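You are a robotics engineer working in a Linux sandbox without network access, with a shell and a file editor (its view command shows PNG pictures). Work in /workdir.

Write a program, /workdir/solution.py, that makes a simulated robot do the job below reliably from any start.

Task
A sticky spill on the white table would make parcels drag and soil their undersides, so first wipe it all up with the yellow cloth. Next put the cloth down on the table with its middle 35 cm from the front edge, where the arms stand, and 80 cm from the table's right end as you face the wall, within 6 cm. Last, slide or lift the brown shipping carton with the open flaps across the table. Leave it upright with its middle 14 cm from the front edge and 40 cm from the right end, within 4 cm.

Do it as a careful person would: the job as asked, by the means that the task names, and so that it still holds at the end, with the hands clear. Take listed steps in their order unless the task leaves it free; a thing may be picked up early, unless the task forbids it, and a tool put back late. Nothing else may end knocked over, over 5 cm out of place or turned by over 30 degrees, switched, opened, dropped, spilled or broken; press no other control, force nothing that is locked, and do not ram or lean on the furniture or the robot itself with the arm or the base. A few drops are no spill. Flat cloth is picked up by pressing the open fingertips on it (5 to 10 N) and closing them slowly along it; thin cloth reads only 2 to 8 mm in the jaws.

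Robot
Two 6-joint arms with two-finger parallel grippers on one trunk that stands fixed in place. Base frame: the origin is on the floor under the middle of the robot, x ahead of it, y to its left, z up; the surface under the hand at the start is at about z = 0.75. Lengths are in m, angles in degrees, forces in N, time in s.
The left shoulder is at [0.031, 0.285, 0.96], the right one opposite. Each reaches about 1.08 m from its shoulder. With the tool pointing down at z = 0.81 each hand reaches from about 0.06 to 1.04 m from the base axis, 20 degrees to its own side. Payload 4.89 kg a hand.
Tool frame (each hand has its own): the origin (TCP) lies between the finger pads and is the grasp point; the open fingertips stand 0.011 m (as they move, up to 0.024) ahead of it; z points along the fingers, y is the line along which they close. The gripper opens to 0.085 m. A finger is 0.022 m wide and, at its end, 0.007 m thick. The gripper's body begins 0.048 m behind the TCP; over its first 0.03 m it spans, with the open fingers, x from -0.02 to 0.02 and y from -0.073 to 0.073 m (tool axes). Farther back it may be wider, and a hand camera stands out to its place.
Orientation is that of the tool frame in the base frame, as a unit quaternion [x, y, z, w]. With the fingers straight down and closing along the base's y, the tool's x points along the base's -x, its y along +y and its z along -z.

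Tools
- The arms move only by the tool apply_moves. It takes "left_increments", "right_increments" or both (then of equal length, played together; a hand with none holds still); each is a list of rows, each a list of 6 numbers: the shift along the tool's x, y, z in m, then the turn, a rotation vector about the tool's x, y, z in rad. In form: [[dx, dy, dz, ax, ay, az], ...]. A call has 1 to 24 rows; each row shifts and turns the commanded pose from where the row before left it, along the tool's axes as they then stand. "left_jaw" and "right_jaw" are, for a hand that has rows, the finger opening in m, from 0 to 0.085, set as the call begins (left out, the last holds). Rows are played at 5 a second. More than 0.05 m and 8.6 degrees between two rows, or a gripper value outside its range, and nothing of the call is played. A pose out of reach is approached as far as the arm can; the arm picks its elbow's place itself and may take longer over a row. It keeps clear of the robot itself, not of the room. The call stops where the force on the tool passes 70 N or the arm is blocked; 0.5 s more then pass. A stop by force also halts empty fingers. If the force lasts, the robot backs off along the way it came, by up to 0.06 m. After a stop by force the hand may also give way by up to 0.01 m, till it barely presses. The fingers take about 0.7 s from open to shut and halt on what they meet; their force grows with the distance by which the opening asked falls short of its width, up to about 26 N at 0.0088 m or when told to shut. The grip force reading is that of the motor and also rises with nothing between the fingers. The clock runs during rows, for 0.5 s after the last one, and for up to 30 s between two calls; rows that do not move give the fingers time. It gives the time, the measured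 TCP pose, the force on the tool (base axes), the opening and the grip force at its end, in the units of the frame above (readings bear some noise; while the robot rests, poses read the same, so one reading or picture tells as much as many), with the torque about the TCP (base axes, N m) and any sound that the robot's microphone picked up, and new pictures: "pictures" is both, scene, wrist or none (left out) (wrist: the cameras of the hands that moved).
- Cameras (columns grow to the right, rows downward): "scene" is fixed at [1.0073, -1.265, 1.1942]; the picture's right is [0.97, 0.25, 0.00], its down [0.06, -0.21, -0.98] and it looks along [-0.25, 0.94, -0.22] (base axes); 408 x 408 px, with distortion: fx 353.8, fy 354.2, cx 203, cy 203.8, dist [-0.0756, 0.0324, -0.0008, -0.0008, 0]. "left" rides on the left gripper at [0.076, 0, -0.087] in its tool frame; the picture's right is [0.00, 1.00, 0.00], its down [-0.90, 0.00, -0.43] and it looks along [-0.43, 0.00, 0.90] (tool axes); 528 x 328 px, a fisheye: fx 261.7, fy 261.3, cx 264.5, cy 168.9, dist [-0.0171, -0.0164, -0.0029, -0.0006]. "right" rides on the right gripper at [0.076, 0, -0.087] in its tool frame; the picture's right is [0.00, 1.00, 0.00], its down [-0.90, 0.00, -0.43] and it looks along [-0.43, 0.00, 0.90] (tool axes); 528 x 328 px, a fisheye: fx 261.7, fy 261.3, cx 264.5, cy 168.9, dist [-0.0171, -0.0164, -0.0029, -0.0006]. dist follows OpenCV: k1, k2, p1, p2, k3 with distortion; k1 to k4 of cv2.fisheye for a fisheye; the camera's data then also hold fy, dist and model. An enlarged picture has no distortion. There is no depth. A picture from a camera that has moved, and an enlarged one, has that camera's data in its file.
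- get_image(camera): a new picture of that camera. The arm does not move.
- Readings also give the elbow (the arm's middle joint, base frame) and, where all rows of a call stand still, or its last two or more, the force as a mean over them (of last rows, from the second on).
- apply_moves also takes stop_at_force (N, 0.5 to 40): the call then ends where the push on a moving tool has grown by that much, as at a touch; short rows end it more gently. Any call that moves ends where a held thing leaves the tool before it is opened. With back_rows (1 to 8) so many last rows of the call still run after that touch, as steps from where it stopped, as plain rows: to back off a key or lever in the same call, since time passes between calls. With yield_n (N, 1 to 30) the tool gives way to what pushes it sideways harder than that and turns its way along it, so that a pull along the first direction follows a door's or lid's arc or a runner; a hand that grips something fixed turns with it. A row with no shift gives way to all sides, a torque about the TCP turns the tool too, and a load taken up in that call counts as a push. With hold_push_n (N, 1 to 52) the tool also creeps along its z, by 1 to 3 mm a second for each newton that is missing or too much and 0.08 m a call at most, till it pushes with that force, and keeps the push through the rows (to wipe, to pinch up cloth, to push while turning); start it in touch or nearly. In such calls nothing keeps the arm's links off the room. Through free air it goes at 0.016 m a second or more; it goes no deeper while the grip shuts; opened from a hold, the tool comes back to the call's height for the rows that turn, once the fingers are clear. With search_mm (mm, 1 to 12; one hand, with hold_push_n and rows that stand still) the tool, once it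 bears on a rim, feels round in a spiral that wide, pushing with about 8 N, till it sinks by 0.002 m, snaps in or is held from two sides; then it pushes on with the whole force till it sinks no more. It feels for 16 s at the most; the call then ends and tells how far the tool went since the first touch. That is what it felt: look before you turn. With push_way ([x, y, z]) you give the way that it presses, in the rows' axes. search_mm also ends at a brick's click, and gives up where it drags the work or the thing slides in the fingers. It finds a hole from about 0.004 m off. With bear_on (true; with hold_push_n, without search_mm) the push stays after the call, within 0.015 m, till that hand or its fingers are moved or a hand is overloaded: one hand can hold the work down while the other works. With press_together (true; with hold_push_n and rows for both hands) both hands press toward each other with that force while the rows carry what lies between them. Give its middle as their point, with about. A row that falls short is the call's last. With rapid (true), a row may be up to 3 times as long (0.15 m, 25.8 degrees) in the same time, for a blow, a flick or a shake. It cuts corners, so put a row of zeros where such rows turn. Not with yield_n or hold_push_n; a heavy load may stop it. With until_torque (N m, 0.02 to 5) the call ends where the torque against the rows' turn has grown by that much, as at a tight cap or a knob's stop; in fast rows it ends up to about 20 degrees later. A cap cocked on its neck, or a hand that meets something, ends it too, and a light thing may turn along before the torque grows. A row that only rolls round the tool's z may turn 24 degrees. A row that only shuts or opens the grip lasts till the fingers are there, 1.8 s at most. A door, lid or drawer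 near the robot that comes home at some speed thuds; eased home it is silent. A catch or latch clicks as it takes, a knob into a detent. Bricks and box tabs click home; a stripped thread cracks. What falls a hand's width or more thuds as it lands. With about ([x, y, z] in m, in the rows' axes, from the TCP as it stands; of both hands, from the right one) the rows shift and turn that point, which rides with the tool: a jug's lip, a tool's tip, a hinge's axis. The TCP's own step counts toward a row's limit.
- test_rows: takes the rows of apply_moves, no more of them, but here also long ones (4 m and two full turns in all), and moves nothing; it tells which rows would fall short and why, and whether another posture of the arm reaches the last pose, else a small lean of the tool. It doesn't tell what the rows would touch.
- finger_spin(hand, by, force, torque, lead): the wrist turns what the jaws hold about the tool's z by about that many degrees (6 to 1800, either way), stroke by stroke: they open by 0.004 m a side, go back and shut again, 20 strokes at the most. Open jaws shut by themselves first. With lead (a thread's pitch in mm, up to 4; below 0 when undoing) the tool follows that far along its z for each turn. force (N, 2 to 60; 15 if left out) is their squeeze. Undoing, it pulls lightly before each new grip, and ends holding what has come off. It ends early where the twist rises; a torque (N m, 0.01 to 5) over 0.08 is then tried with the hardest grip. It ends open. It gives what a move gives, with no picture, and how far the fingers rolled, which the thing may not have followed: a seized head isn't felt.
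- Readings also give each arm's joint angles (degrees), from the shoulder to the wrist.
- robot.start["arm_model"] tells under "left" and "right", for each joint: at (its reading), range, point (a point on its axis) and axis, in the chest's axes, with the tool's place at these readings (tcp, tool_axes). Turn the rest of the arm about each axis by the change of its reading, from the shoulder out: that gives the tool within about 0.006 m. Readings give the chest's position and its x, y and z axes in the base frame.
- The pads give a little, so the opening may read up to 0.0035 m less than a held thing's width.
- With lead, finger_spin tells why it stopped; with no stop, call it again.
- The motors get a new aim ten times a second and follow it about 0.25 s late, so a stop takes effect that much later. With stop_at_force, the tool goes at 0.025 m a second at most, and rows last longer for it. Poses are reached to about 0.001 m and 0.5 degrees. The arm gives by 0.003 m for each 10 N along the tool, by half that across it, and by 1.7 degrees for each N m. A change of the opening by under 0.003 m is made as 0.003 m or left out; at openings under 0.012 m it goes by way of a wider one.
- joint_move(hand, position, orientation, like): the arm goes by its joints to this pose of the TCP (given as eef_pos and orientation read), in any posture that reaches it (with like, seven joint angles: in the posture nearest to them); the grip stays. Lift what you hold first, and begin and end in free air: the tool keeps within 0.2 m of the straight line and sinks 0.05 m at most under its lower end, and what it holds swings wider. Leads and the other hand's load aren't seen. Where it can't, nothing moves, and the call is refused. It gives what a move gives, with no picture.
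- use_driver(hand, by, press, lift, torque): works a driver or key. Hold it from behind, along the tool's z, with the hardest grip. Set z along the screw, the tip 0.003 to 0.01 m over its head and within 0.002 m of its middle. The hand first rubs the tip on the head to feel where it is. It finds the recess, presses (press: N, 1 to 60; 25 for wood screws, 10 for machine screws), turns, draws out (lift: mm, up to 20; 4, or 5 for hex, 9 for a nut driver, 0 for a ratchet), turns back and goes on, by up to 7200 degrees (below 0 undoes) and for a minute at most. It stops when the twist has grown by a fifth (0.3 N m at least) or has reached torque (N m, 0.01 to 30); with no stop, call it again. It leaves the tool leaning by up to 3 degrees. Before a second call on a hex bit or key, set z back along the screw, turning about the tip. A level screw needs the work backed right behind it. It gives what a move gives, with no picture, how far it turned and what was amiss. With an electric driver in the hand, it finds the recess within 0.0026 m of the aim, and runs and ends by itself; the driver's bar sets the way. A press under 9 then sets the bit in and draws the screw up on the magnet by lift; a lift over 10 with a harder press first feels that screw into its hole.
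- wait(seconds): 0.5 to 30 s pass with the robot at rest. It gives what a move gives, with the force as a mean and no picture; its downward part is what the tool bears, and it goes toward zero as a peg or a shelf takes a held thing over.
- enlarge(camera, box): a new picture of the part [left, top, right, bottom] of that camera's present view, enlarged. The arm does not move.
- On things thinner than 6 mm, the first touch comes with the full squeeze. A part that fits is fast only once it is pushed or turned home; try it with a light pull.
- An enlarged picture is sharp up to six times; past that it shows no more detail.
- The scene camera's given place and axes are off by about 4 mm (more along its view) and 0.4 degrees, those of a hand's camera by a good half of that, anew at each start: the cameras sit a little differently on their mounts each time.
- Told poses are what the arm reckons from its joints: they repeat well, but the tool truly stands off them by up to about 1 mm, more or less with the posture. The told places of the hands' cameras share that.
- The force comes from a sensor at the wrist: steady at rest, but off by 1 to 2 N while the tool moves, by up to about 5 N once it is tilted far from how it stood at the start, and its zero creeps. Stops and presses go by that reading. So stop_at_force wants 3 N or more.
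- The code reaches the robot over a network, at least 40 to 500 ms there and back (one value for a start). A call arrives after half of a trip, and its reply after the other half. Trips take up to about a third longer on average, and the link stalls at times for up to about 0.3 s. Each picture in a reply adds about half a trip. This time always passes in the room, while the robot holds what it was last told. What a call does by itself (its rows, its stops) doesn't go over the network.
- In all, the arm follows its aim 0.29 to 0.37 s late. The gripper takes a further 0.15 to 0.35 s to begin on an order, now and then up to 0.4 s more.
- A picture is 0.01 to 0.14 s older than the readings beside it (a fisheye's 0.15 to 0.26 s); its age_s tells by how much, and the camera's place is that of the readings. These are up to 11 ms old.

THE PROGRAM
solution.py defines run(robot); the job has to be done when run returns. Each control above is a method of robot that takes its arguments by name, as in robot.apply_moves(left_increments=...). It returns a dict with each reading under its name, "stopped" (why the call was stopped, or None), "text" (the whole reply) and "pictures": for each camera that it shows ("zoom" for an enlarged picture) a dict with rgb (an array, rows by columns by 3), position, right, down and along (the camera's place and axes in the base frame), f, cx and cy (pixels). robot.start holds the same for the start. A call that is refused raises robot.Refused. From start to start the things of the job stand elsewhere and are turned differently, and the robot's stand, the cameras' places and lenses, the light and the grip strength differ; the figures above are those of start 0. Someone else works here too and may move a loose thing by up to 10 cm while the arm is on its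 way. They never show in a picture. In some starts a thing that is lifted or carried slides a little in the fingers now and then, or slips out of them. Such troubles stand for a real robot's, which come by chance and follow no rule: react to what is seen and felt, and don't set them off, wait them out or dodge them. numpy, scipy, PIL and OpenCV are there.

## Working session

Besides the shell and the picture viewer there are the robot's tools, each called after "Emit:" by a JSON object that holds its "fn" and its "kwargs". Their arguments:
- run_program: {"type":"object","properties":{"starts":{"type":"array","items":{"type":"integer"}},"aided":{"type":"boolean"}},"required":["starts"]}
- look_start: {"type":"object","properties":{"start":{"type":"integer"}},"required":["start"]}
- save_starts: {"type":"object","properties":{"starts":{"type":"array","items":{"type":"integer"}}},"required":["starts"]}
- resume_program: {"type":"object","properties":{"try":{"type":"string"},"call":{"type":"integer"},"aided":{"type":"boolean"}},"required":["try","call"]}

Start 0 reads:
time: 0.0
left_eef_pos: [0.5301, 0.1816, 1.0891]
left_orientation: [0.001, 1.0, 0.0, 0.0]
left_contact_force: [0.0, 0.0, 0.0]
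left_ft_torque: [0.0, 0.0, 0.0]
left_gripper_width: 0.0853
left_finger_force: 0.2
left_joint angles: [12.2, 2.9, 0.0, 94.9, 97.8, 90.0, 12.1]
left_elbow: [0.08, 0.4088, 1.3839]
right_eef_pos: [0.6539, -0.3042, 1.0925]
right_orientation: [0.0, 1.0, 0.0, -0.001]
right_contact_force: [0.0, 0.0, 0.0]
right_ft_torque: [0.0, 0.0, 0.0]
right_gripper_width: 0.0853
right_finger_force: 0.0
right_joint angles: [-1.7, 13.7, 0.0, 82.0, 95.6, 90.0, -1.8]
right_elbow: [0.1598, -0.4159, 1.3731]
chest position: [0.0001, -0.0001, 0.96]
chest axes: [[1.0, -0.0002, 0.0], [0.0002, 1.0, 0.0], [0.0, 0.0, 1.0]]
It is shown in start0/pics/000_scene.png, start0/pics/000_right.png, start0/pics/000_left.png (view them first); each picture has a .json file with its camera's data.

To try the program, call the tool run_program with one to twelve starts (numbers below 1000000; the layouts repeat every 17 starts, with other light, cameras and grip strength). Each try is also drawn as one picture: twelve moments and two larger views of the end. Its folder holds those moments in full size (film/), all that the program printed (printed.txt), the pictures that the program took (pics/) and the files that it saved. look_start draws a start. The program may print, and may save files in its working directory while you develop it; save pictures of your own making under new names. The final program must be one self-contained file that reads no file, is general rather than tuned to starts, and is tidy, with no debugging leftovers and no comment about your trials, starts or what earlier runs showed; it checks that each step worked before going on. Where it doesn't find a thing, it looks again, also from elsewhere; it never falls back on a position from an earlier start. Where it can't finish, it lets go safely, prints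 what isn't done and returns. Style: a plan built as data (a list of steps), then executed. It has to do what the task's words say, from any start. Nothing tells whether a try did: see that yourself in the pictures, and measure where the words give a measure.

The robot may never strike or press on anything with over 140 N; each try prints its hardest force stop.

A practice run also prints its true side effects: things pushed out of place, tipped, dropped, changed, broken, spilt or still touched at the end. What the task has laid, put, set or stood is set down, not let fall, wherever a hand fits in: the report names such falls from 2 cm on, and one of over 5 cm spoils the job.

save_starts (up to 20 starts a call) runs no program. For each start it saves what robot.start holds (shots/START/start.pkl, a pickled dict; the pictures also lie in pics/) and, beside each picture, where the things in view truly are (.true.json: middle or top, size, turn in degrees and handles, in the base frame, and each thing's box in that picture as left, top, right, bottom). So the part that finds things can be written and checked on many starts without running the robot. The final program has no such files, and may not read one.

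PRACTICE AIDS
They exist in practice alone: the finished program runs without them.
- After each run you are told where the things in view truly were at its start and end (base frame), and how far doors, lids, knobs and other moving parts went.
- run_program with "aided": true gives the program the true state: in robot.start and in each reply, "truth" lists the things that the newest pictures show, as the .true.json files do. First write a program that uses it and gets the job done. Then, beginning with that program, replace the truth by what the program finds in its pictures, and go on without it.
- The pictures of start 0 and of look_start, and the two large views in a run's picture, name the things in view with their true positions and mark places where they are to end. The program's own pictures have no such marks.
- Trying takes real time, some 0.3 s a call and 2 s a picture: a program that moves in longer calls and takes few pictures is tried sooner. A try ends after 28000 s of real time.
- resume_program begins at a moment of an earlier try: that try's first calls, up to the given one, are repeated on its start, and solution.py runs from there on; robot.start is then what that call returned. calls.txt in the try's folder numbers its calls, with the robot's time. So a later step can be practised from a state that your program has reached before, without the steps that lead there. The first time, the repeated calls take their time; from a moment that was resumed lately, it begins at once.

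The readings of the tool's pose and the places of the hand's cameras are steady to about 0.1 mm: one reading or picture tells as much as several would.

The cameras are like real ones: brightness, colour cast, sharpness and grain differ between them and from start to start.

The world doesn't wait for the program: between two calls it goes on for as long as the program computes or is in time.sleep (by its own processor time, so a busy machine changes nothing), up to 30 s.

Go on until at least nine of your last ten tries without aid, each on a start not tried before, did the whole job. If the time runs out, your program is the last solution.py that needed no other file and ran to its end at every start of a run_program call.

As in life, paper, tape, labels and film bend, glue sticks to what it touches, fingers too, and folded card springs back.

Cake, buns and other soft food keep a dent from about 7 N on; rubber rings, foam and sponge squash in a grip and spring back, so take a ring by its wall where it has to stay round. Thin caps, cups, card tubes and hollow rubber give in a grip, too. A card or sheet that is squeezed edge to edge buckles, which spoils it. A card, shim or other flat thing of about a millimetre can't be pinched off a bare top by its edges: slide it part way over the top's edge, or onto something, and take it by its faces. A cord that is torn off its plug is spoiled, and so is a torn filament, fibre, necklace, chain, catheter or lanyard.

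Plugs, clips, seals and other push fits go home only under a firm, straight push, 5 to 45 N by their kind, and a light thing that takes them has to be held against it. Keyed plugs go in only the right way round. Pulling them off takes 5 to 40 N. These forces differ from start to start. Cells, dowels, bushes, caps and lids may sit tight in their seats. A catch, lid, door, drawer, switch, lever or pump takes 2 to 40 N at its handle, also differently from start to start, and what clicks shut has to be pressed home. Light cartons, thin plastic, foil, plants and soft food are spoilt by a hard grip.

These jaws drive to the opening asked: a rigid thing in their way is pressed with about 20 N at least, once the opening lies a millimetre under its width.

```bash
cd /workdir; ls -laR . | head -50; cat start0/pics/*.json; nproc; python3 -V; pip list 2>/dev/null
```

```text
.:
total 16
drwxr-xr-x  4 agent agent 4096 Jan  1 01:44 .
drwxr-xr-x 22 root  root  4096 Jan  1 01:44 ..
drwxr-xr-x  2 agent agent 4096 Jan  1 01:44 pics
drwxr-xr-x  3 agent agent 4096 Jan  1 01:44 start0

./pics:
total 8
drwxr-xr-x 2 agent agent 4096 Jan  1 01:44 .
drwxr-xr-x 4 agent agent 4096 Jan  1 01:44 ..

./start0:
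total 12
drwxr-xr-x 3 agent agent 4096 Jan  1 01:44 .
drwxr-xr-x 4 agent agent 4096 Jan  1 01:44 ..
drwxr-xr-x 2 agent agent 4096 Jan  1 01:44 pics

./start0/pics:
total 772
drwxr-xr-x 2 agent agent   4096 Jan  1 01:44 .
drwxr-xr-x 3 agent agent   4096 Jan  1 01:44 ..
-rw-r--r-- 1 agent agent    275 Jan  1  1970 000_left.json
-rw-r--r-- 1 agent agent 244682 Jan  1  1970 000_left.png
-rw-r--r-- 1 agent agent    277 Jan  1  1970 000_right.json
-rw-r--r-- 1 agent agent 245931 Jan  1  1970 000_right.png
-rw-r--r-- 1 agent agent    277 Jan  1  1970 000_scene.json
-rw-r--r-- 1 agent agent 273594 Jan  1  1970 000_scene.png
{"position": [0.4545, 0.1815, 1.1777], "right": [0.0006, 1.0, -0.0017], "down": [0.9026, 0.0002, 0.4304], "along": [0.4304, -0.0018, -0.9026], "f": 261.7, "cx": 264.5, "cy": 168.9, "fy": 261.3, "dist": [-0.0171, -0.0164, -0.0029, -0.0006], "model": "fisheye", "age_s": 0.168}{"position": [0.5773, -0.3031, 1.1799], "right": [-0.0011, 1.0, -0.0023], "down": [0.9031, 0.0019, 0.4296], "along": [0.4296, -0.0016, -0.9031], "f": 261.7, "cx": 264.5, "cy": 168.9, "fy": 261.3, "dist": [-0.0171, -0.0164, -0.0029, -0.0006], "model": "fisheye", "age_s": 0.182}{"position": [1.0073, -1.265, 1.1942], "right": [0.9671, 0.2545, 0.0], "down": [0.0559, -0.2125, -0.9756], "along": [-0.2482, 0.9435, -0.2197], "f": 353.8, "cx": 203.0, "cy": 203.8, "fy": 354.2, "dist": [-0.0756, 0.0324, -0.0008, -0.0008, 0], "model": "radial", "age_s": 0.095}2
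Python 3.13.15
```

View /workdir/start0/pics/000_scene.png

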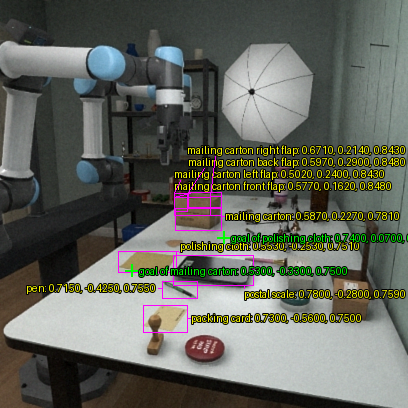

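View /workdir/start0/pics/000_right.png

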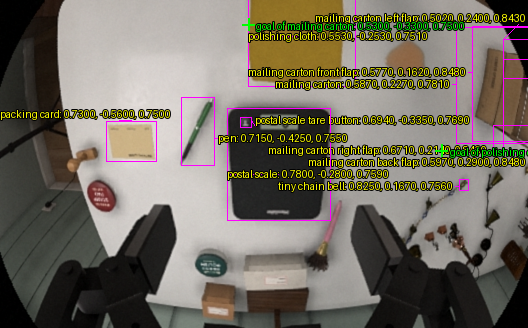

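View /workdir/start0/pics/000_left.png

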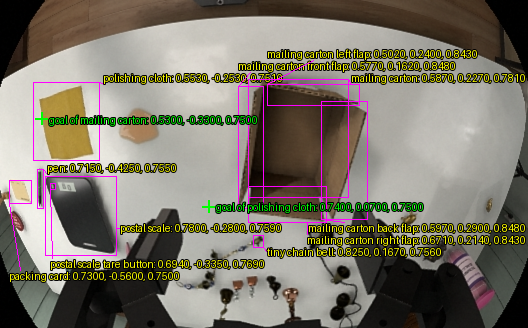

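Emit:
{"fn": "save_starts", "kwargs": {"starts": [0,1,2,3,4,5,6,7,8,9,10,11,12,13,14,15,16]}}

```text
shots/0: start.pkl, pics/000_scene.true.json, pics/000_right.true.json, pics/000_left.true.json
shots/1: start.pkl, pics/000_scene.true.json, pics/000_right.true.json, pics/000_left.true.json
shots/2: start.pkl, pics/000_scene.true.json, pics/000_right.true.json, pics/000_left.true.json
shots/3: start.pkl, pics/000_scene.true.json, pics/000_right.true.json, pics/000_left.true.json
shots/4: start.pkl, pics/000_scene.true.json, pics/000_right.true.json, pics/000_left.true.json
shots/5: start.pkl, pics/000_scene.true.json, pics/000_right.true.json, pics/000_left.true.json
shots/6: start.pkl, pics/000_scene.true.json, pics/000_right.true.json, pics/000_left.true.json
shots/7: start.pkl, pics/000_scene.true.json, pics/000_right.true.json, pics/000_left.true.json
shots/8: start.pkl, pics/000_scene.true.json, pics/000_right.true.json, pics/000_left.true.json
shots/9: start.pkl, pics/000_scene.true.json, pics/000_right.true.json, pics/000_left.true.json
shots/10: start.pkl, pics/000_scene.true.json, pics/000_right.true.json, pics/000_left.true.json
shots/11: start.pkl, pics/000_scene.true.json, pics/000_right.true.json, pics/000_left.true.json
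shots/12: start.pkl, pics/000_scene.true.json, pics/000_right.true.json, pics/000_left.true.json
shots/13: start.pkl, pics/000_scene.true.json, pics/000_right.true.json, pics/000_left.true.json
shots/14: start.pkl, pics/000_scene.true.json, pics/000_right.true.json, pics/000_left.true.json
shots/15: start.pkl, pics/000_scene.true.json, pics/000_right.true.json, pics/000_left.true.json
shots/16: start.pkl, pics/000_scene.true.json, pics/000_right.true.json, pics/000_left.true.json
```

```bash
cd /workdir; ls -R shots/0; cat shots/0/pics/000_scene.true.json; echo; cat shots/0/pics/000_left.true.json; python3 -c "
import pickle
d=pickle.load(open('shots/0/start.pkl','rb'))
for k,v in d.items():
    if k=='pictures':
        for c,p in v.items(): print(c,{a:(b if a!='rgb' else b.shape) for a,b in p.items()})
    else: print(k,repr(v))
"
```

```text
shots/0:
pics
start.pkl

shots/0/pics:
000_left.json
000_left.png
000_left.true.json
000_right.json
000_right.png
000_right.true.json
000_scene.json
000_scene.png
000_scene.true.json
{"time_s": 0.0, "things": [{"name": "polishing cloth", "centre": [0.553, -0.253, 0.751], "corners": [[0.628, -0.324, 0.753], [0.622, -0.177, 0.751], [0.475, -0.179, 0.751], [0.481, -0.326, 0.753]], "top_z": 0.753, "own_corners": [[0.475, -0.179, 0.751], [0.481, -0.326, 0.753], [0.628, -0.324, 0.753], [0.622, -0.177, 0.751]], "lies_open": 1.0, "box": [118, 251, 176, 272]}, {"name": "white table top", "top": [0.93, 0.27, 0.75], "size": [0.72, 0.54], "yaw": -90.0}, {"name": "mailing carton", "centre": [0.587, 0.227, 0.781], "size": [0.168, 0.128, 0.062], "yaw": -9.0, "tilt": 0, "foot_top_z": [0.75, 0.812], "box": [175, 208, 221, 230]}, {"name": "table front strip", "top": [0.525, 0.05, 0.75], "size": [1.24, 0.25], "yaw": -90.0}, {"name": "mailing carton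 front flap", "centre": [0.577, 0.162, 0.848], "handles": [[0.577, 0.16, 0.872]], "moves": "turns", "axis": [0.99, -0.15, 0.0], "pivot": [0.578, 0.166, 0.817], "now": 6.0, "shut_open": [-90.0, 60.0], "box": [174, 197, 210, 215]}, {"name": "mailing carton left flap", "centre": [0.502, 0.24, 0.843], "handles": [[0.499, 0.24, 0.868]], "moves": "turns", "axis": [-0.15, -0.99, 0.0], "pivot": [0.506, 0.239, 0.812], "now": 7.0, "shut_open": [-90.0, 60.0], "box": [174, 193, 187, 211]}, {"name": "mailing carton back flap", "centre": [0.597, 0.29, 0.848], "handles": [[0.597, 0.292, 0.872]], "moves": "turns", "axis": [-0.99, 0.15, 0.0], "pivot": [0.597, 0.288, 0.817], "now": 4.0, "shut_open": [-90.0, 60.0], "box": [188, 192, 221, 207]}, {"name": "mailing carton right flap", "centre": [0.671, 0.214, 0.843], "handles": [[0.673, 0.214, 0.868]], "moves": "turns", "axis": [0.15, 0.99, 0.0], "pivot": [0.668, 0.214, 0.812], "now": 5.0, "shut_open": [-90.0, 60.0], "box": [210, 196, 221, 215]}, {"name": "postal scale tare button", "centre": [0.694, -0.335, 0.769], "handles": [[0.694, -0.335, 0.771]], "moves": "slides", "axis": [0.0, 0.0, -1.0], "now": -0.0, "shut_open": [0.0, 0.002]}, {"name": "postal scale", "centre": [0.78, -0.28, 0.759], "size": [0.17, 0.22, 0.018], "yaw": -90.0, "tilt": 0, "foot_top_z": [0.75, 0.768], "box": [173, 255, 253, 285]}, {"name": "pen", "centre": [0.715, -0.425, 0.755], "size": [0.142, 0.012, 0.01], "yaw": -30.0, "tilt": 0, "foot_top_z": [0.75, 0.76], "box": [162, 281, 197, 298]}, {"name": "packing card", "centre": [0.73, -0.56, 0.75], "size": [0.1, 0.07, 0.0], "yaw": -93.0, "tilt": 0, "foot_top_z": [0.75, 0.75], "box": [143, 305, 187, 332]}, {"name": "tiny chain bell", "centre": [0.825, 0.167, 0.756], "moves": "turns", "axis": [0.06, -0.05, 1.0], "pivot": [0.831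, 0.157, 0.755], "now": 0.0, "shut_open": [0.0, 360.0]}]}
{"time_s": 0.0, "things": [{"name": "polishing cloth", "centre": [0.553, -0.253, 0.751], "corners": [[0.628, -0.324, 0.753], [0.622, -0.177, 0.751], [0.475, -0.179, 0.751], [0.481, -0.326, 0.753]], "top_z": 0.753, "own_corners": [[0.475, -0.179, 0.751], [0.481, -0.326, 0.753], [0.628, -0.324, 0.753], [0.622, -0.177, 0.751]], "lies_open": 1.0, "box": [33, 82, 99, 160]}, {"name": "white table top", "top": [0.93, 0.27, 0.75], "size": [0.72, 0.54], "yaw": -90.0}, {"name": "mailing carton", "centre": [0.587, 0.227, 0.781], "size": [0.168, 0.128, 0.062], "yaw": -9.0, "tilt": 0, "foot_top_z": [0.75, 0.812], "box": [248, 79, 348, 197]}, {"name": "table front strip", "top": [0.525, 0.05, 0.75], "size": [1.24, 0.25], "yaw": -90.0}, {"name": "mailing carton front flap", "centre": [0.577, 0.162, 0.848], "handles": [[0.577, 0.16, 0.872]], "moves": "turns", "axis": [0.99, -0.15, 0.0], "pivot": [0.578, 0.166, 0.817], "now": 6.0, "shut_open": [-90.0, 60.0], "box": [238, 86, 263, 208]}, {"name": "mailing carton left flap", "centre": [0.502, 0.24, 0.843], "handles": [[0.499, 0.24, 0.868]], "moves": "turns", "axis": [-0.15, -0.99, 0.0], "pivot": [0.506, 0.239, 0.812], "now": 7.0, "shut_open": [-90.0, 60.0], "box": [267, 84, 359, 105]}, {"name": "mailing carton back flap", "centre": [0.597, 0.29, 0.848], "handles": [[0.597, 0.292, 0.872]], "moves": "turns", "axis": [-0.99, 0.15, 0.0], "pivot": [0.597, 0.288, 0.817], "now": 4.0, "shut_open": [-90.0, 60.0], "box": [321, 101, 367, 219]}, {"name": "mailing carton right flap", "centre": [0.671, 0.214, 0.843], "handles": [[0.673, 0.214, 0.868]], "moves": "turns", "axis": [0.15, 0.99, 0.0], "pivot": [0.668, 0.214, 0.812], "now": 5.0, "shut_open": [-90.0, 60.0], "box": [248, 186, 326, 222]},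 {"name": "postal scale tare button", "centre": [0.694, -0.335, 0.769], "handles": [[0.694, -0.335, 0.771]], "moves": "slides", "axis": [0.0, 0.0, -1.0], "now": -0.0, "shut_open": [0.0, 0.002], "box": [50, 183, 55, 189]}, {"name": "postal scale", "centre": [0.78, -0.28, 0.759], "size": [0.17, 0.22, 0.018], "yaw": -90.0, "tilt": 0, "foot_top_z": [0.75, 0.768], "box": [45, 176, 116, 255]}, {"name": "pen", "centre": [0.715, -0.425, 0.755], "size": [0.142, 0.012, 0.01], "yaw": -30.0, "tilt": 0, "foot_top_z": [0.75, 0.76], "box": [37, 169, 43, 208]}, {"name": "packing card", "centre": [0.73, -0.56, 0.75], "size": [0.1, 0.07, 0.0], "yaw": -93.0, "tilt": 0, "foot_top_z": [0.75, 0.75], "box": [9, 180, 31, 203]}, {"name": "tiny chain bell", "centre": [0.825, 0.167, 0.756], "moves": "turns", "axis": [0.06, -0.05, 1.0], "pivot": [0.831, 0.157, 0.755], "now": 0.0, "shut_open": [0.0, 360.0], "box": [253, 235, 263, 247]}]}stopped None
text 'time: 0.0\nleft_eef_pos: [0.5301, 0.1816, 1.0891]\nleft_orientation: [0.001, 1.0, 0.0, 0.0]\nleft_contact_force: [0.0, 0.0, 0.0]\nleft_ft_torque: [0.0, 0.0, 0.0]\nleft_gripper_width: 0.0853\nleft_finger_force: 0.2\nleft_joint angles: [12.2, 2.9, 0.0, 94.9, 97.8, 90.0, 12.1]\nleft_elbow: [0.08, 0.4088, 1.3839]\nright_eef_pos: [0.6539, -0.3042, 1.0925]\nright_orientation: [0.0, 1.0, 0.0, -0.001]\nright_contact_force: [0.0, 0.0, 0.0]\nright_ft_torque: [0.0, 0.0, 0.0]\nright_gripper_width: 0.0853\nright_finger_force: 0.0\nright_joint angles: [-1.7, 13.7, 0.0, 82.0, 95.6, 90.0, -1.8]\nright_elbow: [0.1598, -0.4159, 1.3731]\nchest position: [0.0001, -0.0001, 0.96]\nchest axes: [[1.0, -0.0002, 0.0], [0.0002, 1.0, 0.0], [0.0, 0.0, 1.0]]'
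time 0.0
left_eef_pos [0.5301, 0.1816, 1.0891]
left_orientation [0.001, 1.0, 0.0, 0.0]
left_contact_force [0.0, 0.0, 0.0]
left_ft_torque [0.0, 0.0, 0.0]
left_gripper_width 0.0853
left_finger_force 0.2
left_joint angles [12.2, 2.9, 0.0, 94.9, 97.8, 90.0, 12.1]
left_elbow [0.08, 0.4088, 1.3839]
right_eef_pos [0.6539, -0.3042, 1.0925]
right_orientation [0.0, 1.0, 0.0, -0.001]
right_contact_force [0.0, 0.0, 0.0]
right_ft_torque [0.0, 0.0, 0.0]
right_gripper_width 0.0853
right_finger_force 0.0
right_joint angles [-1.7, 13.7, 0.0, 82.0, 95.6, 90.0, -1.8]
right_elbow [0.1598, -0.4159, 1.3731]
chest position [0.0001, -0.0001, 0.96]
chest axes [[1.0, -0.0002, 0.0], [0.0002, 1.0, 0.0], [0.0, 0.0, 1.0]]
scene {'position': array([ 1.0073, -1.265 ,  1.1942]), 'right': array([0.9671, 0.2545, 0.    ]), 'down': array([ 0.0559, -0.2125, -0.9756]), 'along': array([-0.2482,  0.9435, -0.2197]), 'f': 353.8, 'cx': 203.0, 'cy': 203.8, 'fy': 354.2, 'dist': array([-0.0756,  0.0324, -0.0008, -0.0008,  0.    ]), 'model': 'radial', 'age_s': 0.095, 'rgb': (408, 408, 3)}
right {'position': array([ 0.5773, -0.3031,  1.1799]), 'right': array([-0.0011,  1.    , -0.0023]), 'down': array([0.9031, 0.0019, 0.4296]), 'along': array([ 0.4296, -0.0016, -0.9031]), 'f': 261.7, 'cx': 264.5, 'cy': 168.9, 'fy': 261.3, 'dist': array([-0.0171, -0.0164, -0.0029, -0.0006]), 'model': 'fisheye', 'age_s': 0.182, 'rgb': (328, 528, 3)}
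left {'position': array([0.4545, 0.1815, 1.1777]), 'right': array([ 6.0e-04,  1.0e+00, -1.7e-03]), 'down': array([9.026e-01, 2.000e-04, 4.304e-01]), 'along': array([ 0.4304, -0.0018, -0.9026]), 'f': 261.7, 'cx': 264.5, 'cy': 168.9, 'fy': 261.3, 'dist': array([-0.0171, -0.0164, -0.0029, -0.0006]), 'model': 'fisheye', 'age_s': 0.168, 'rgb': (328, 528, 3)}
arm_model {'left': {'at': [12.16, 2.89, 0.0, 94.93, 97.8, 90.0, 12.1], 'range': [[-170.0, 170.0], [-95.0, 112.0], [0.0, 0.0], [2.0, 164.0], [-66.0, 273.0], [-170.0, 170.0], [-175.0, 175.0]], 'point': [[0.06, 0.42, 0.0], [0.0309, 0.2851, 0.0], [0.0309, 0.2851, 0.0], [0.0795, 0.4086, 0.4245], [0.4591, 0.3269, 0.3711], [0.4324, 0.2027, 0.3711], [0.5301, 0.1817, 0.2711]], 'axis': [[0.0, 0.0, -1.0], [0.2106, 0.9776, 0.0], [0.0, 0.0, 0.0], [0.2106, 0.9776, 0.0], [-0.2106, -0.9776, 0.0], [0.9776, -0.2106, -0.0003], [0.0003, -0.0001, 1.0]], 'slides': [False, False, False, False, False, False, False], 'tcp': [0.5301, 0.1817, 0.1291], 'tool_axes': [[-1.0, 0.0009, 0.0003], [0.0009, 1.0, 0.0001], [-0.0003, 0.0001, -1.0]]}, 'right': {'at': [-1.73, 13.65, 0.0, 81.99, 95.58, 90.03, -1.78], 'range': [[-170.0, 170.0], [-95.0, 112.0], [0.0, 0.0], [2.0, 164.0], [-66.0, 273.0], [-170.0, 170.0], [-175.0, 175.0]], 'point': [[0.06, -0.42, 0.0], [0.0642, -0.2821, 0.0], [0.0642, -0.2821, 0.0], [0.1605, -0.416, 0.413], [0.5504, -0.4278, 0.3745], [0.5542, -0.3009, 0.3745], [0.6541, -0.304, 0.2744]], 'axis': [[0.0, 0.0, 1.0], [0.0302, 0.9995, 0.0], [0.0, 0.0, 0.0], [0.0302, 0.9995, 0.0], [-0.0302, -0.9995, 0.0], [-0.9995, 0.0302, 0.0011], [-0.0011, -0.0005, -1.0]], 'slides': [False, False, False, False, False, False, False], 'tcp': [0.6539, -0.304, 0.1323], 'tool_axes': [[-1.0, -0.0008, 0.0011], [-0.0008, 1.0, -0.0005], [-0.0011, -0.0005, -1.0]]}}
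```

```bash
cd /workdir; mkdir -p dev; cat > dev/summ.py <<'E'
import pickle, json, numpy as np, sys
from PIL import Image
for s in range(17):
    d=pickle.load(open(f'shots/{s}/start.pkl','rb'))
    th={}
    for c in ('scene','left','right'):
        for t in json.load(open(f'shots/{s}/pics/000_{c}.true.json'))['things']: th[t['name']]=t
    print('---',s,d['left_eef_pos'],d['right_eef_pos'],d['chest position'],np.round(d['pictures']['scene']['position'],3))
    for n,t in th.items():
        if 'flap' in n: print('   ',n[-11:],t['now'],end='');continue
        print('  ',n,t.get('centre',t.get('top')),t.get('size',''),t.get('yaw',''), t.get('corners',''))
for g in range(0,17,3):
    rows=[]
    for s in range(g,min(g+3,17)):
        d=pickle.load(open(f'shots/{s}/start.pkl','rb'))
        p=d['pictures']
        im=np.zeros((408,408+528*2,3),np.uint8)
        im[:,:408]=p['scene']['rgb']; im[:328,408:936]=p['right']['rgb']; im[:328,936:]=p['left']['rgb']
        rows.append(im)
    Image.fromarray(np.vstack(rows)).save(f'dev/m{g}.png')
E
python3 dev/summ.py
```

```text
--- 0 [0.5301, 0.1816, 1.0891] [0.6539, -0.3042, 1.0925] [0.0001, -0.0001, 0.96] [ 1.007 -1.265  1.194]
   polishing cloth [0.553, -0.253, 0.751]   [[0.628, -0.324, 0.753], [0.622, -0.177, 0.751], [0.475, -0.179, 0.751], [0.481, -0.326, 0.753]]
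   white table top [0.93, 0.27, 0.75] [0.72, 0.54] -90.0 
   mailing carton [0.587, 0.227, 0.781] [0.168, 0.128, 0.062] -9.0 
   table front strip [0.525, 0.05, 0.75] [1.24, 0.25] -90.0 
     front flap 6.0    n left flap 7.0    n back flap 4.0     right flap 5.0   postal scale tare button [0.694, -0.335, 0.769]   
   postal scale [0.78, -0.28, 0.759] [0.17, 0.22, 0.018] -90.0 
   pen [0.715, -0.425, 0.755] [0.142, 0.012, 0.01] -30.0 
   packing card [0.73, -0.56, 0.75] [0.1, 0.07, 0.0] -93.0 
   tiny chain bell [0.825, 0.167, 0.756]   
--- 1 [0.6771, 0.3039, 1.0773] [0.5262, -0.3149, 1.0216] [-0.0, 0.0, 0.96] [ 1.138 -0.869  1.264]
   polishing cloth [0.603, -0.252, 0.751]   [[0.678, -0.324, 0.753], [0.672, -0.176, 0.751], [0.525, -0.179, 0.751], [0.531, -0.326, 0.753]]
   white table top [0.98, 0.27, 0.75] [0.72, 0.54] -90.0 
   mailing carton [0.586, 0.41, 0.781] [0.168, 0.128, 0.062] 145.0 
   table front strip [0.575, 0.05, 0.75] [1.24, 0.25] -90.0 
    n left flap 7.0    n back flap 4.0     front flap 6.0     right flap 5.0   postal scale tare button [0.744, -0.335, 0.769]   
   tiny string bell [0.863, 0.305, 0.761]   
   pen [0.765, -0.425, 0.755] [0.142, 0.012, 0.01] -30.0 
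   postal scale [0.83, -0.28, 0.759] [0.17, 0.22, 0.018] -90.0 
   tiny chain bell [0.875, 0.167, 0.756]   
   brass turtle [0.833, 0.511, 0.757] [0.052, 0.035, 0.017] -50.0 
   packing card [0.78, -0.56, 0.75] [0.1, 0.07, 0.0] -93.0 
   small string bell [0.99, 0.365, 0.764]   
--- 2 [0.7031, 0.3068, 1.0081] [0.524, -0.1983, 1.0005] [0.0001, 0.0001, 0.9598] [ 1.026 -0.822  1.225]
   polishing cloth [0.603, -0.153, 0.751]   [[0.678, -0.224, 0.753], [0.672, -0.077, 0.751], [0.525, -0.079, 0.751], [0.531, -0.226, 0.753]]
   white table top [0.98, 0.37, 0.75] [0.72, 0.54] -90.0 
   mailing carton [0.646, 0.237, 0.781] [0.168, 0.128, 0.062] -54.0 
   table front strip [0.575, 0.15, 0.75] [1.24, 0.25] -90.0 
    n back flap 4.0    n left flap 7.0     right flap 5.0     front flap 6.0   tiny chain bell [0.875, 0.267, 0.756]   
   tiny string bell [0.863, 0.404, 0.761]   
   postal scale tare button [0.744, -0.235, 0.769]   
   pen [0.765, -0.325, 0.755] [0.142, 0.012, 0.01] -30.0 
   small chain bell [0.926, 0.169, 0.756]   
   mini cow bell clip jaw [1.004, 0.251, 0.793]   
   postal scale [0.83, -0.18, 0.759] [0.17, 0.22, 0.018] -90.0 
   ribbed bell [1.005, 0.297, 0.766] [0.023, 0.023, 0.031] -42.0 
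--- 3 [0.6357, 0.217, 1.026] [0.5794, -0.3304, 1.0435] [0.0001, 0.0001, 0.9599] [0.157 0.93  1.326]
   polishing cloth [0.653, -0.253, 0.751]   [[0.728, -0.324, 0.753], [0.722, -0.177, 0.751], [0.575, -0.179, 0.751], [0.581, -0.326, 0.753]]
   white table top [1.03, 0.27, 0.75] [0.72, 0.54] -90.0 
   mailing carton [0.587, 0.187, 0.781] [0.168, 0.128, 0.062] 70.0 
   table front strip [0.625, 0.05, 0.75] [1.24, 0.25] -90.0 
     front flap 6.0     right flap 5.0    n back flap 4.0    n left flap 7.0   postal scale tare button [0.794, -0.335, 0.769]   
   pen [0.815, -0.425, 0.755] [0.142, 0.012, 0.01] -30.0 
   tiny string bell [0.913, 0.304, 0.761]   
   tiny chain bell [0.925, 0.167, 0.756]   
   postal scale [0.88, -0.28, 0.759] [0.17, 0.22, 0.018] -90.0 
   packing card [0.83, -0.56, 0.75] [0.1, 0.07, 0.0] -93.0 
--- 4 [0.5698, 0.1721, 1.0483] [0.6914, -0.3917, 0.9908] [0.0001, -0.0001, 0.9603] [ 0.327 -0.782  1.228]
   polishing cloth [0.603, -0.203, 0.751]   [[0.678, -0.274, 0.753], [0.672, -0.127, 0.751], [0.525, -0.129, 0.751], [0.531, -0.276, 0.753]]
   white table top [0.98, 0.32, 0.75] [0.72, 0.54] -90.0 
   mailing carton [0.531, 0.22, 0.781] [0.168, 0.128, 0.062] -44.0 
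   table front strip [0.575, 0.1, 0.75] [1.24, 0.25] -90.0 
     right flap 5.0     front flap 6.0    n back flap 4.0   pen [0.765, -0.375, 0.755] [0.142, 0.012, 0.01] -30.0 
   postal scale tare button [0.744, -0.285, 0.769]   
    n left flap 7.0   packing card [0.78, -0.51, 0.75] [0.1, 0.07, 0.0] -93.0 
   postal scale [0.83, -0.23, 0.759] [0.17, 0.22, 0.018] -90.0 
   fragile stamp [0.8, -0.625, 0.786] [0.054, 0.027, 0.072] -82.0 
   ink pad lid [0.9, -0.615, 0.761] [0.081, 0.081, 0.009] -90.0 
   ink pad [0.9, -0.615, 0.757] [0.077, 0.077, 0.014] -90.0 
   tiny chain bell [0.875, 0.217, 0.756]   
--- 5 [0.6012, 0.3022, 1.0861] [0.6078, -0.1804, 1.0461] [0.0003, -0.0001, 0.96] [ 1.121 -0.758  1.197]
   polishing cloth [0.553, -0.153, 0.751]   [[0.628, -0.224, 0.753], [0.622, -0.077, 0.751], [0.475, -0.079, 0.751], [0.481, -0.226, 0.753]]
   white table top [0.93, 0.37, 0.75] [0.72, 0.54] -90.0 
   mailing carton [0.473, 0.268, 0.781] [0.168, 0.128, 0.062] 97.0 
   table front strip [0.525, 0.15, 0.75] [1.24, 0.25] -90.0 
     front flap 6.0     right flap 5.0    n left flap 7.0   postal scale tare button [0.694, -0.235, 0.769]   
    n back flap 4.0   postal scale [0.78, -0.18, 0.759] [0.17, 0.22, 0.018] -90.0 
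   pen [0.715, -0.325, 0.755] [0.142, 0.012, 0.01] -30.0 
   tiny chain bell [0.825, 0.267, 0.756]   
   tiny string bell [0.813, 0.404, 0.761]   
   packing card [0.73, -0.46, 0.75] [0.1, 0.07, 0.0] -93.0 
--- 6 [0.5515, 0.1034, 1.0671] [0.5569, -0.25, 1.0501] [0.0003, -0.0, 0.9602] [-0.181 -0.771  1.517]
   polishing cloth [0.603, -0.253, 0.751]   [[0.678, -0.324, 0.753], [0.672, -0.177, 0.751], [0.525, -0.179, 0.751], [0.531, -0.326, 0.753]]
   white table top [0.98, 0.27, 0.75] [0.72, 0.54] -90.0 
   mailing carton [0.668, 0.187, 0.781] [0.168, 0.128, 0.062] 82.0 
   table front strip [0.575, 0.05, 0.75] [1.24, 0.25] -90.0 
    n back flap 4.0    n left flap 7.0     front flap 6.0     right flap 5.0   postal scale tare button [0.744, -0.335, 0.769]   
   pen [0.765, -0.425, 0.755] [0.142, 0.012, 0.01] -30.0 
   postal scale [0.83, -0.28, 0.759] [0.17, 0.22, 0.018] -90.0 
--- 7 [0.697, 0.2636, 1.0227] [0.7017, -0.2758, 1.032] [0.0, -0.0, 0.9601] [ 0.133 -0.678  1.251]
   polishing cloth [0.603, -0.203, 0.751]   [[0.678, -0.274, 0.753], [0.672, -0.127, 0.751], [0.525, -0.129, 0.751], [0.531, -0.276, 0.753]]
   white table top [0.98, 0.32, 0.75] [0.72, 0.54] -90.0 
   mailing carton [0.565, 0.518, 0.781] [0.168, 0.128, 0.062] 175.0 
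   table front strip [0.575, 0.1, 0.75] [1.24, 0.25] -90.0 
   postal scale tare button [0.744, -0.285, 0.769]   
    n back flap 4.0   pen [0.765, -0.375, 0.755] [0.142, 0.012, 0.01] -30.0 
   postal scale [0.83, -0.23, 0.759] [0.17, 0.22, 0.018] -90.0 
    n left flap 7.0   tiny string bell [0.863, 0.354, 0.761]   
   tiny chain bell [0.875, 0.217, 0.756]   
   packing card [0.78, -0.51, 0.75] [0.1, 0.07, 0.0] -93.0 
   small chain bell [0.926, 0.119, 0.756]   
     right flap 5.0     front flap 6.0   mini cow bell clip jaw [1.004, 0.201, 0.793]   
--- 8 [0.6094, 0.2748, 1.0753] [0.4998, -0.2533, 1.0722] [0.0001, -0.0001, 0.9599] [ 1.196 -0.799  1.094]
   polishing cloth [0.653, -0.153, 0.751]   [[0.728, -0.224, 0.753], [0.722, -0.077, 0.751], [0.575, -0.079, 0.751], [0.581, -0.226, 0.753]]
   white table top [1.03, 0.37, 0.75] [0.72, 0.54] -90.0 
   mailing carton [0.598, 0.226, 0.781] [0.168, 0.128, 0.062] 114.0 
   table front strip [0.625, 0.15, 0.75] [1.24, 0.25] -90.0 
     front flap 6.0     right flap 5.0    n back flap 4.0    n left flap 7.0   postal scale tare button [0.794, -0.235, 0.769]   
   pen [0.815, -0.325, 0.755] [0.142, 0.012, 0.01] -30.0 
   tiny chain bell [0.925, 0.267, 0.756]   
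--- 9 [0.6783, 0.3015, 1.0698] [0.5395, -0.1532, 1.092] [0.0, -0.0002, 0.96] [0.299 1.165 1.332]
   polishing cloth [0.603, -0.153, 0.751]   [[0.678, -0.224, 0.753], [0.672, -0.077, 0.751], [0.525, -0.079, 0.751], [0.531, -0.226, 0.753]]
   white table top [0.98, 0.37, 0.75] [0.72, 0.54] -90.0 
   mailing carton [0.575, 0.314, 0.781] [0.168, 0.128, 0.062] 129.0 
   table front strip [0.575, 0.15, 0.75] [1.24, 0.25] -90.0 
     front flap 6.0    n left flap 7.0    n back flap 4.0     right flap 5.0   tiny chain bell [0.875, 0.267, 0.756]   
   tiny string bell [0.863, 0.404, 0.761]   
   postal scale tare button [0.744, -0.235, 0.769]   
   small chain bell [0.926, 0.169, 0.756]   
   mini cow bell clip jaw [1.004, 0.251, 0.793]   
   pen [0.765, -0.325, 0.755] [0.142, 0.012, 0.01] -30.0 
   postal scale [0.83, -0.18, 0.759] [0.17, 0.22, 0.018] -90.0 
   ribbed bell [1.005, 0.297, 0.766] [0.023, 0.023, 0.031] -42.0 
--- 10 [0.5069, 0.2395, 1.0747] [0.5197, -0.2104, 1.0848] [-0.0003, -0.0002, 0.9601] [ 1.015 -0.834  1.236]
   polishing cloth [0.603, -0.203, 0.751]   [[0.678, -0.274, 0.753], [0.672, -0.127, 0.751], [0.525, -0.129, 0.751], [0.531, -0.276, 0.753]]
   white table top [0.98, 0.32, 0.75] [0.72, 0.54] -90.0 
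   mailing carton [0.533, 0.184, 0.781] [0.168, 0.128, 0.062] -153.0 
   table front strip [0.575, 0.1, 0.75] [1.24, 0.25] -90.0 
     front flap 6.0    n left flap 7.0     right flap 5.0    n back flap 4.0   postal scale tare button [0.744, -0.285, 0.769]   
   pen [0.765, -0.375, 0.755] [0.142, 0.012, 0.01] -30.0 
   postal scale [0.83, -0.23, 0.759] [0.17, 0.22, 0.018] -90.0 
--- 11 [0.5726, 0.3125, 1.0582] [0.5775, -0.1973, 1.0581] [-0.0002, 0.0001, 0.96] [ 1.178 -1.097  1.466]
   polishing cloth [0.603, -0.153, 0.751]   [[0.678, -0.224, 0.753], [0.672, -0.077, 0.751], [0.525, -0.079, 0.751], [0.531, -0.226, 0.753]]
   white table top [0.98, 0.37, 0.75] [0.72, 0.54] -90.0 
   mailing carton [0.584, 0.429, 0.781] [0.168, 0.128, 0.062] 28.0 
   table front strip [0.575, 0.15, 0.75] [1.24, 0.25] -90.0 
     front flap 6.0    n left flap 7.0    n back flap 4.0     right flap 5.0   postal scale tare button [0.744, -0.235, 0.769]   
   pen [0.765, -0.325, 0.755] [0.142, 0.012, 0.01] -30.0 
   postal scale [0.83, -0.18, 0.759] [0.17, 0.22, 0.018] -90.0 
   tiny string bell [0.863, 0.404, 0.761]   
   tiny chain bell [0.875, 0.267, 0.756]   
--- 12 [0.6114, 0.3212, 1.0166] [0.6196, -0.2705, 1.055] [-0.0002, -0.0001, 0.96] [0.495 1.223 1.298]
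   polishing cloth [0.553, -0.203, 0.751]   [[0.628, -0.274, 0.753], [0.622, -0.127, 0.751], [0.475, -0.129, 0.751], [0.481, -0.276, 0.753]]
   white table top [0.93, 0.32, 0.75] [0.72, 0.54] -90.0 
   mailing carton [0.638, 0.331, 0.781] [0.168, 0.128, 0.062] -160.0 
   table front strip [0.525, 0.1, 0.75] [1.24, 0.25] -90.0 
     right flap 5.0    n back flap 4.0     front flap 6.0    n left flap 7.0   postal scale tare button [0.694, -0.285, 0.769]   
   tiny string bell [0.813, 0.354, 0.761]   
   pen [0.715, -0.375, 0.755] [0.142, 0.012, 0.01] -30.0 
   postal scale [0.78, -0.23, 0.759] [0.17, 0.22, 0.018] -90.0 
   tiny chain bell [0.825, 0.217, 0.756]   
   brass turtle [0.783, 0.561, 0.757] [0.052, 0.035, 0.017] -50.0 
   packing card [0.73, -0.51, 0.75] [0.1, 0.07, 0.0] -93.0 
   small chain bell [0.876, 0.119, 0.756]   
--- 13 [0.6111, 0.2297, 1.094] [0.6246, -0.309, 1.0619] [-0.0, 0.0, 0.9601] [0.223 1.074 1.243]
   polishing cloth [0.653, -0.203, 0.751]   [[0.728, -0.274, 0.753], [0.722, -0.127, 0.751], [0.575, -0.129, 0.751], [0.581, -0.276, 0.753]]
   white table top [1.03, 0.32, 0.75] [0.72, 0.54] -90.0 
   mailing carton [0.716, 0.492, 0.781] [0.168, 0.128, 0.062] 84.0 
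   table front strip [0.625, 0.1, 0.75] [1.24, 0.25] -90.0 
    n left flap 7.0   postal scale tare button [0.794, -0.285, 0.769]   
   pen [0.815, -0.375, 0.755] [0.142, 0.012, 0.01] -30.0 
    n back flap 4.0     front flap 6.0   postal scale [0.88, -0.23, 0.759] [0.17, 0.22, 0.018] -90.0 
   packing card [0.83, -0.51, 0.75] [0.1, 0.07, 0.0] -93.0 
     right flap 5.0--- 14 [0.5139, 0.2236, 1.0705] [0.5103, -0.2313, 1.0962] [-0.0001, 0.0001, 0.9601] [0.081 0.942 1.37 ]
   polishing cloth [0.603, -0.203, 0.751]   [[0.678, -0.274, 0.753], [0.672, -0.127, 0.751], [0.525, -0.129, 0.751], [0.531, -0.276, 0.753]]
   white table top [0.98, 0.32, 0.75] [0.72, 0.54] -90.0 
   mailing carton [0.67, 0.44, 0.781] [0.168, 0.128, 0.062] 155.0 
   table front strip [0.575, 0.1, 0.75] [1.24, 0.25] -90.0 
    n back flap 4.0     right flap 5.0    n left flap 7.0     front flap 6.0   postal scale tare button [0.744, -0.285, 0.769]   
   pen [0.765, -0.375, 0.755] [0.142, 0.012, 0.01] -30.0 
--- 15 [0.655, 0.2706, 1.0299] [0.6851, -0.2012, 1.0223] [0.0, -0.0001, 0.9602] [-0.057  0.901  1.266]
   polishing cloth [0.603, -0.153, 0.751]   [[0.678, -0.224, 0.753], [0.672, -0.077, 0.751], [0.525, -0.079, 0.751], [0.531, -0.226, 0.753]]
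   white table top [0.98, 0.37, 0.75] [0.72, 0.54] -90.0 
   mailing carton [0.538, 0.281, 0.781] [0.168, 0.128, 0.062] 125.0 
   table front strip [0.575, 0.15, 0.75] [1.24, 0.25] -90.0 
     front flap 6.0    n left flap 7.0    n back flap 4.0     right flap 5.0   postal scale tare button [0.744, -0.235, 0.769]   
   postal scale [0.83, -0.18, 0.759] [0.17, 0.22, 0.018] -90.0 
   pen [0.765, -0.325, 0.755] [0.142, 0.012, 0.01] -30.0 
   tiny chain bell [0.875, 0.267, 0.756]   
   tiny string bell [0.863, 0.404, 0.761]   
   packing card [0.78, -0.46, 0.75] [0.1, 0.07, 0.0] -93.0 
   small chain bell [0.926, 0.169, 0.756]   
   mini cow bell clip jaw [1.004, 0.251, 0.793]   
--- 16 [0.5668, 0.2372, 1.0022] [0.5272, -0.1909, 1.0024] [-0.0, 0.0002, 0.96] [ 0.157 -1.145  1.259]
   polishing cloth [0.603, -0.253, 0.751]   [[0.678, -0.324, 0.753], [0.672, -0.177, 0.751], [0.525, -0.179, 0.751], [0.531, -0.326, 0.753]]
   white table top [0.98, 0.27, 0.75] [0.72, 0.54] -90.0 
   mailing carton [0.542, 0.486, 0.781] [0.168, 0.128, 0.062] 85.0 
   table front strip [0.575, 0.05, 0.75] [1.24, 0.25] -90.0 
    n left flap 7.0     front flap 6.0    n back flap 4.0   postal scale tare button [0.744, -0.335, 0.769]   
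     right flap 5.0   tiny string bell [0.863, 0.304, 0.761]   
   postal scale [0.83, -0.28, 0.759] [0.17, 0.22, 0.018] -90.0 
   tiny chain bell [0.875, 0.167, 0.756]   
   pen [0.765, -0.425, 0.755] [0.142, 0.012, 0.01] -30.0 
```

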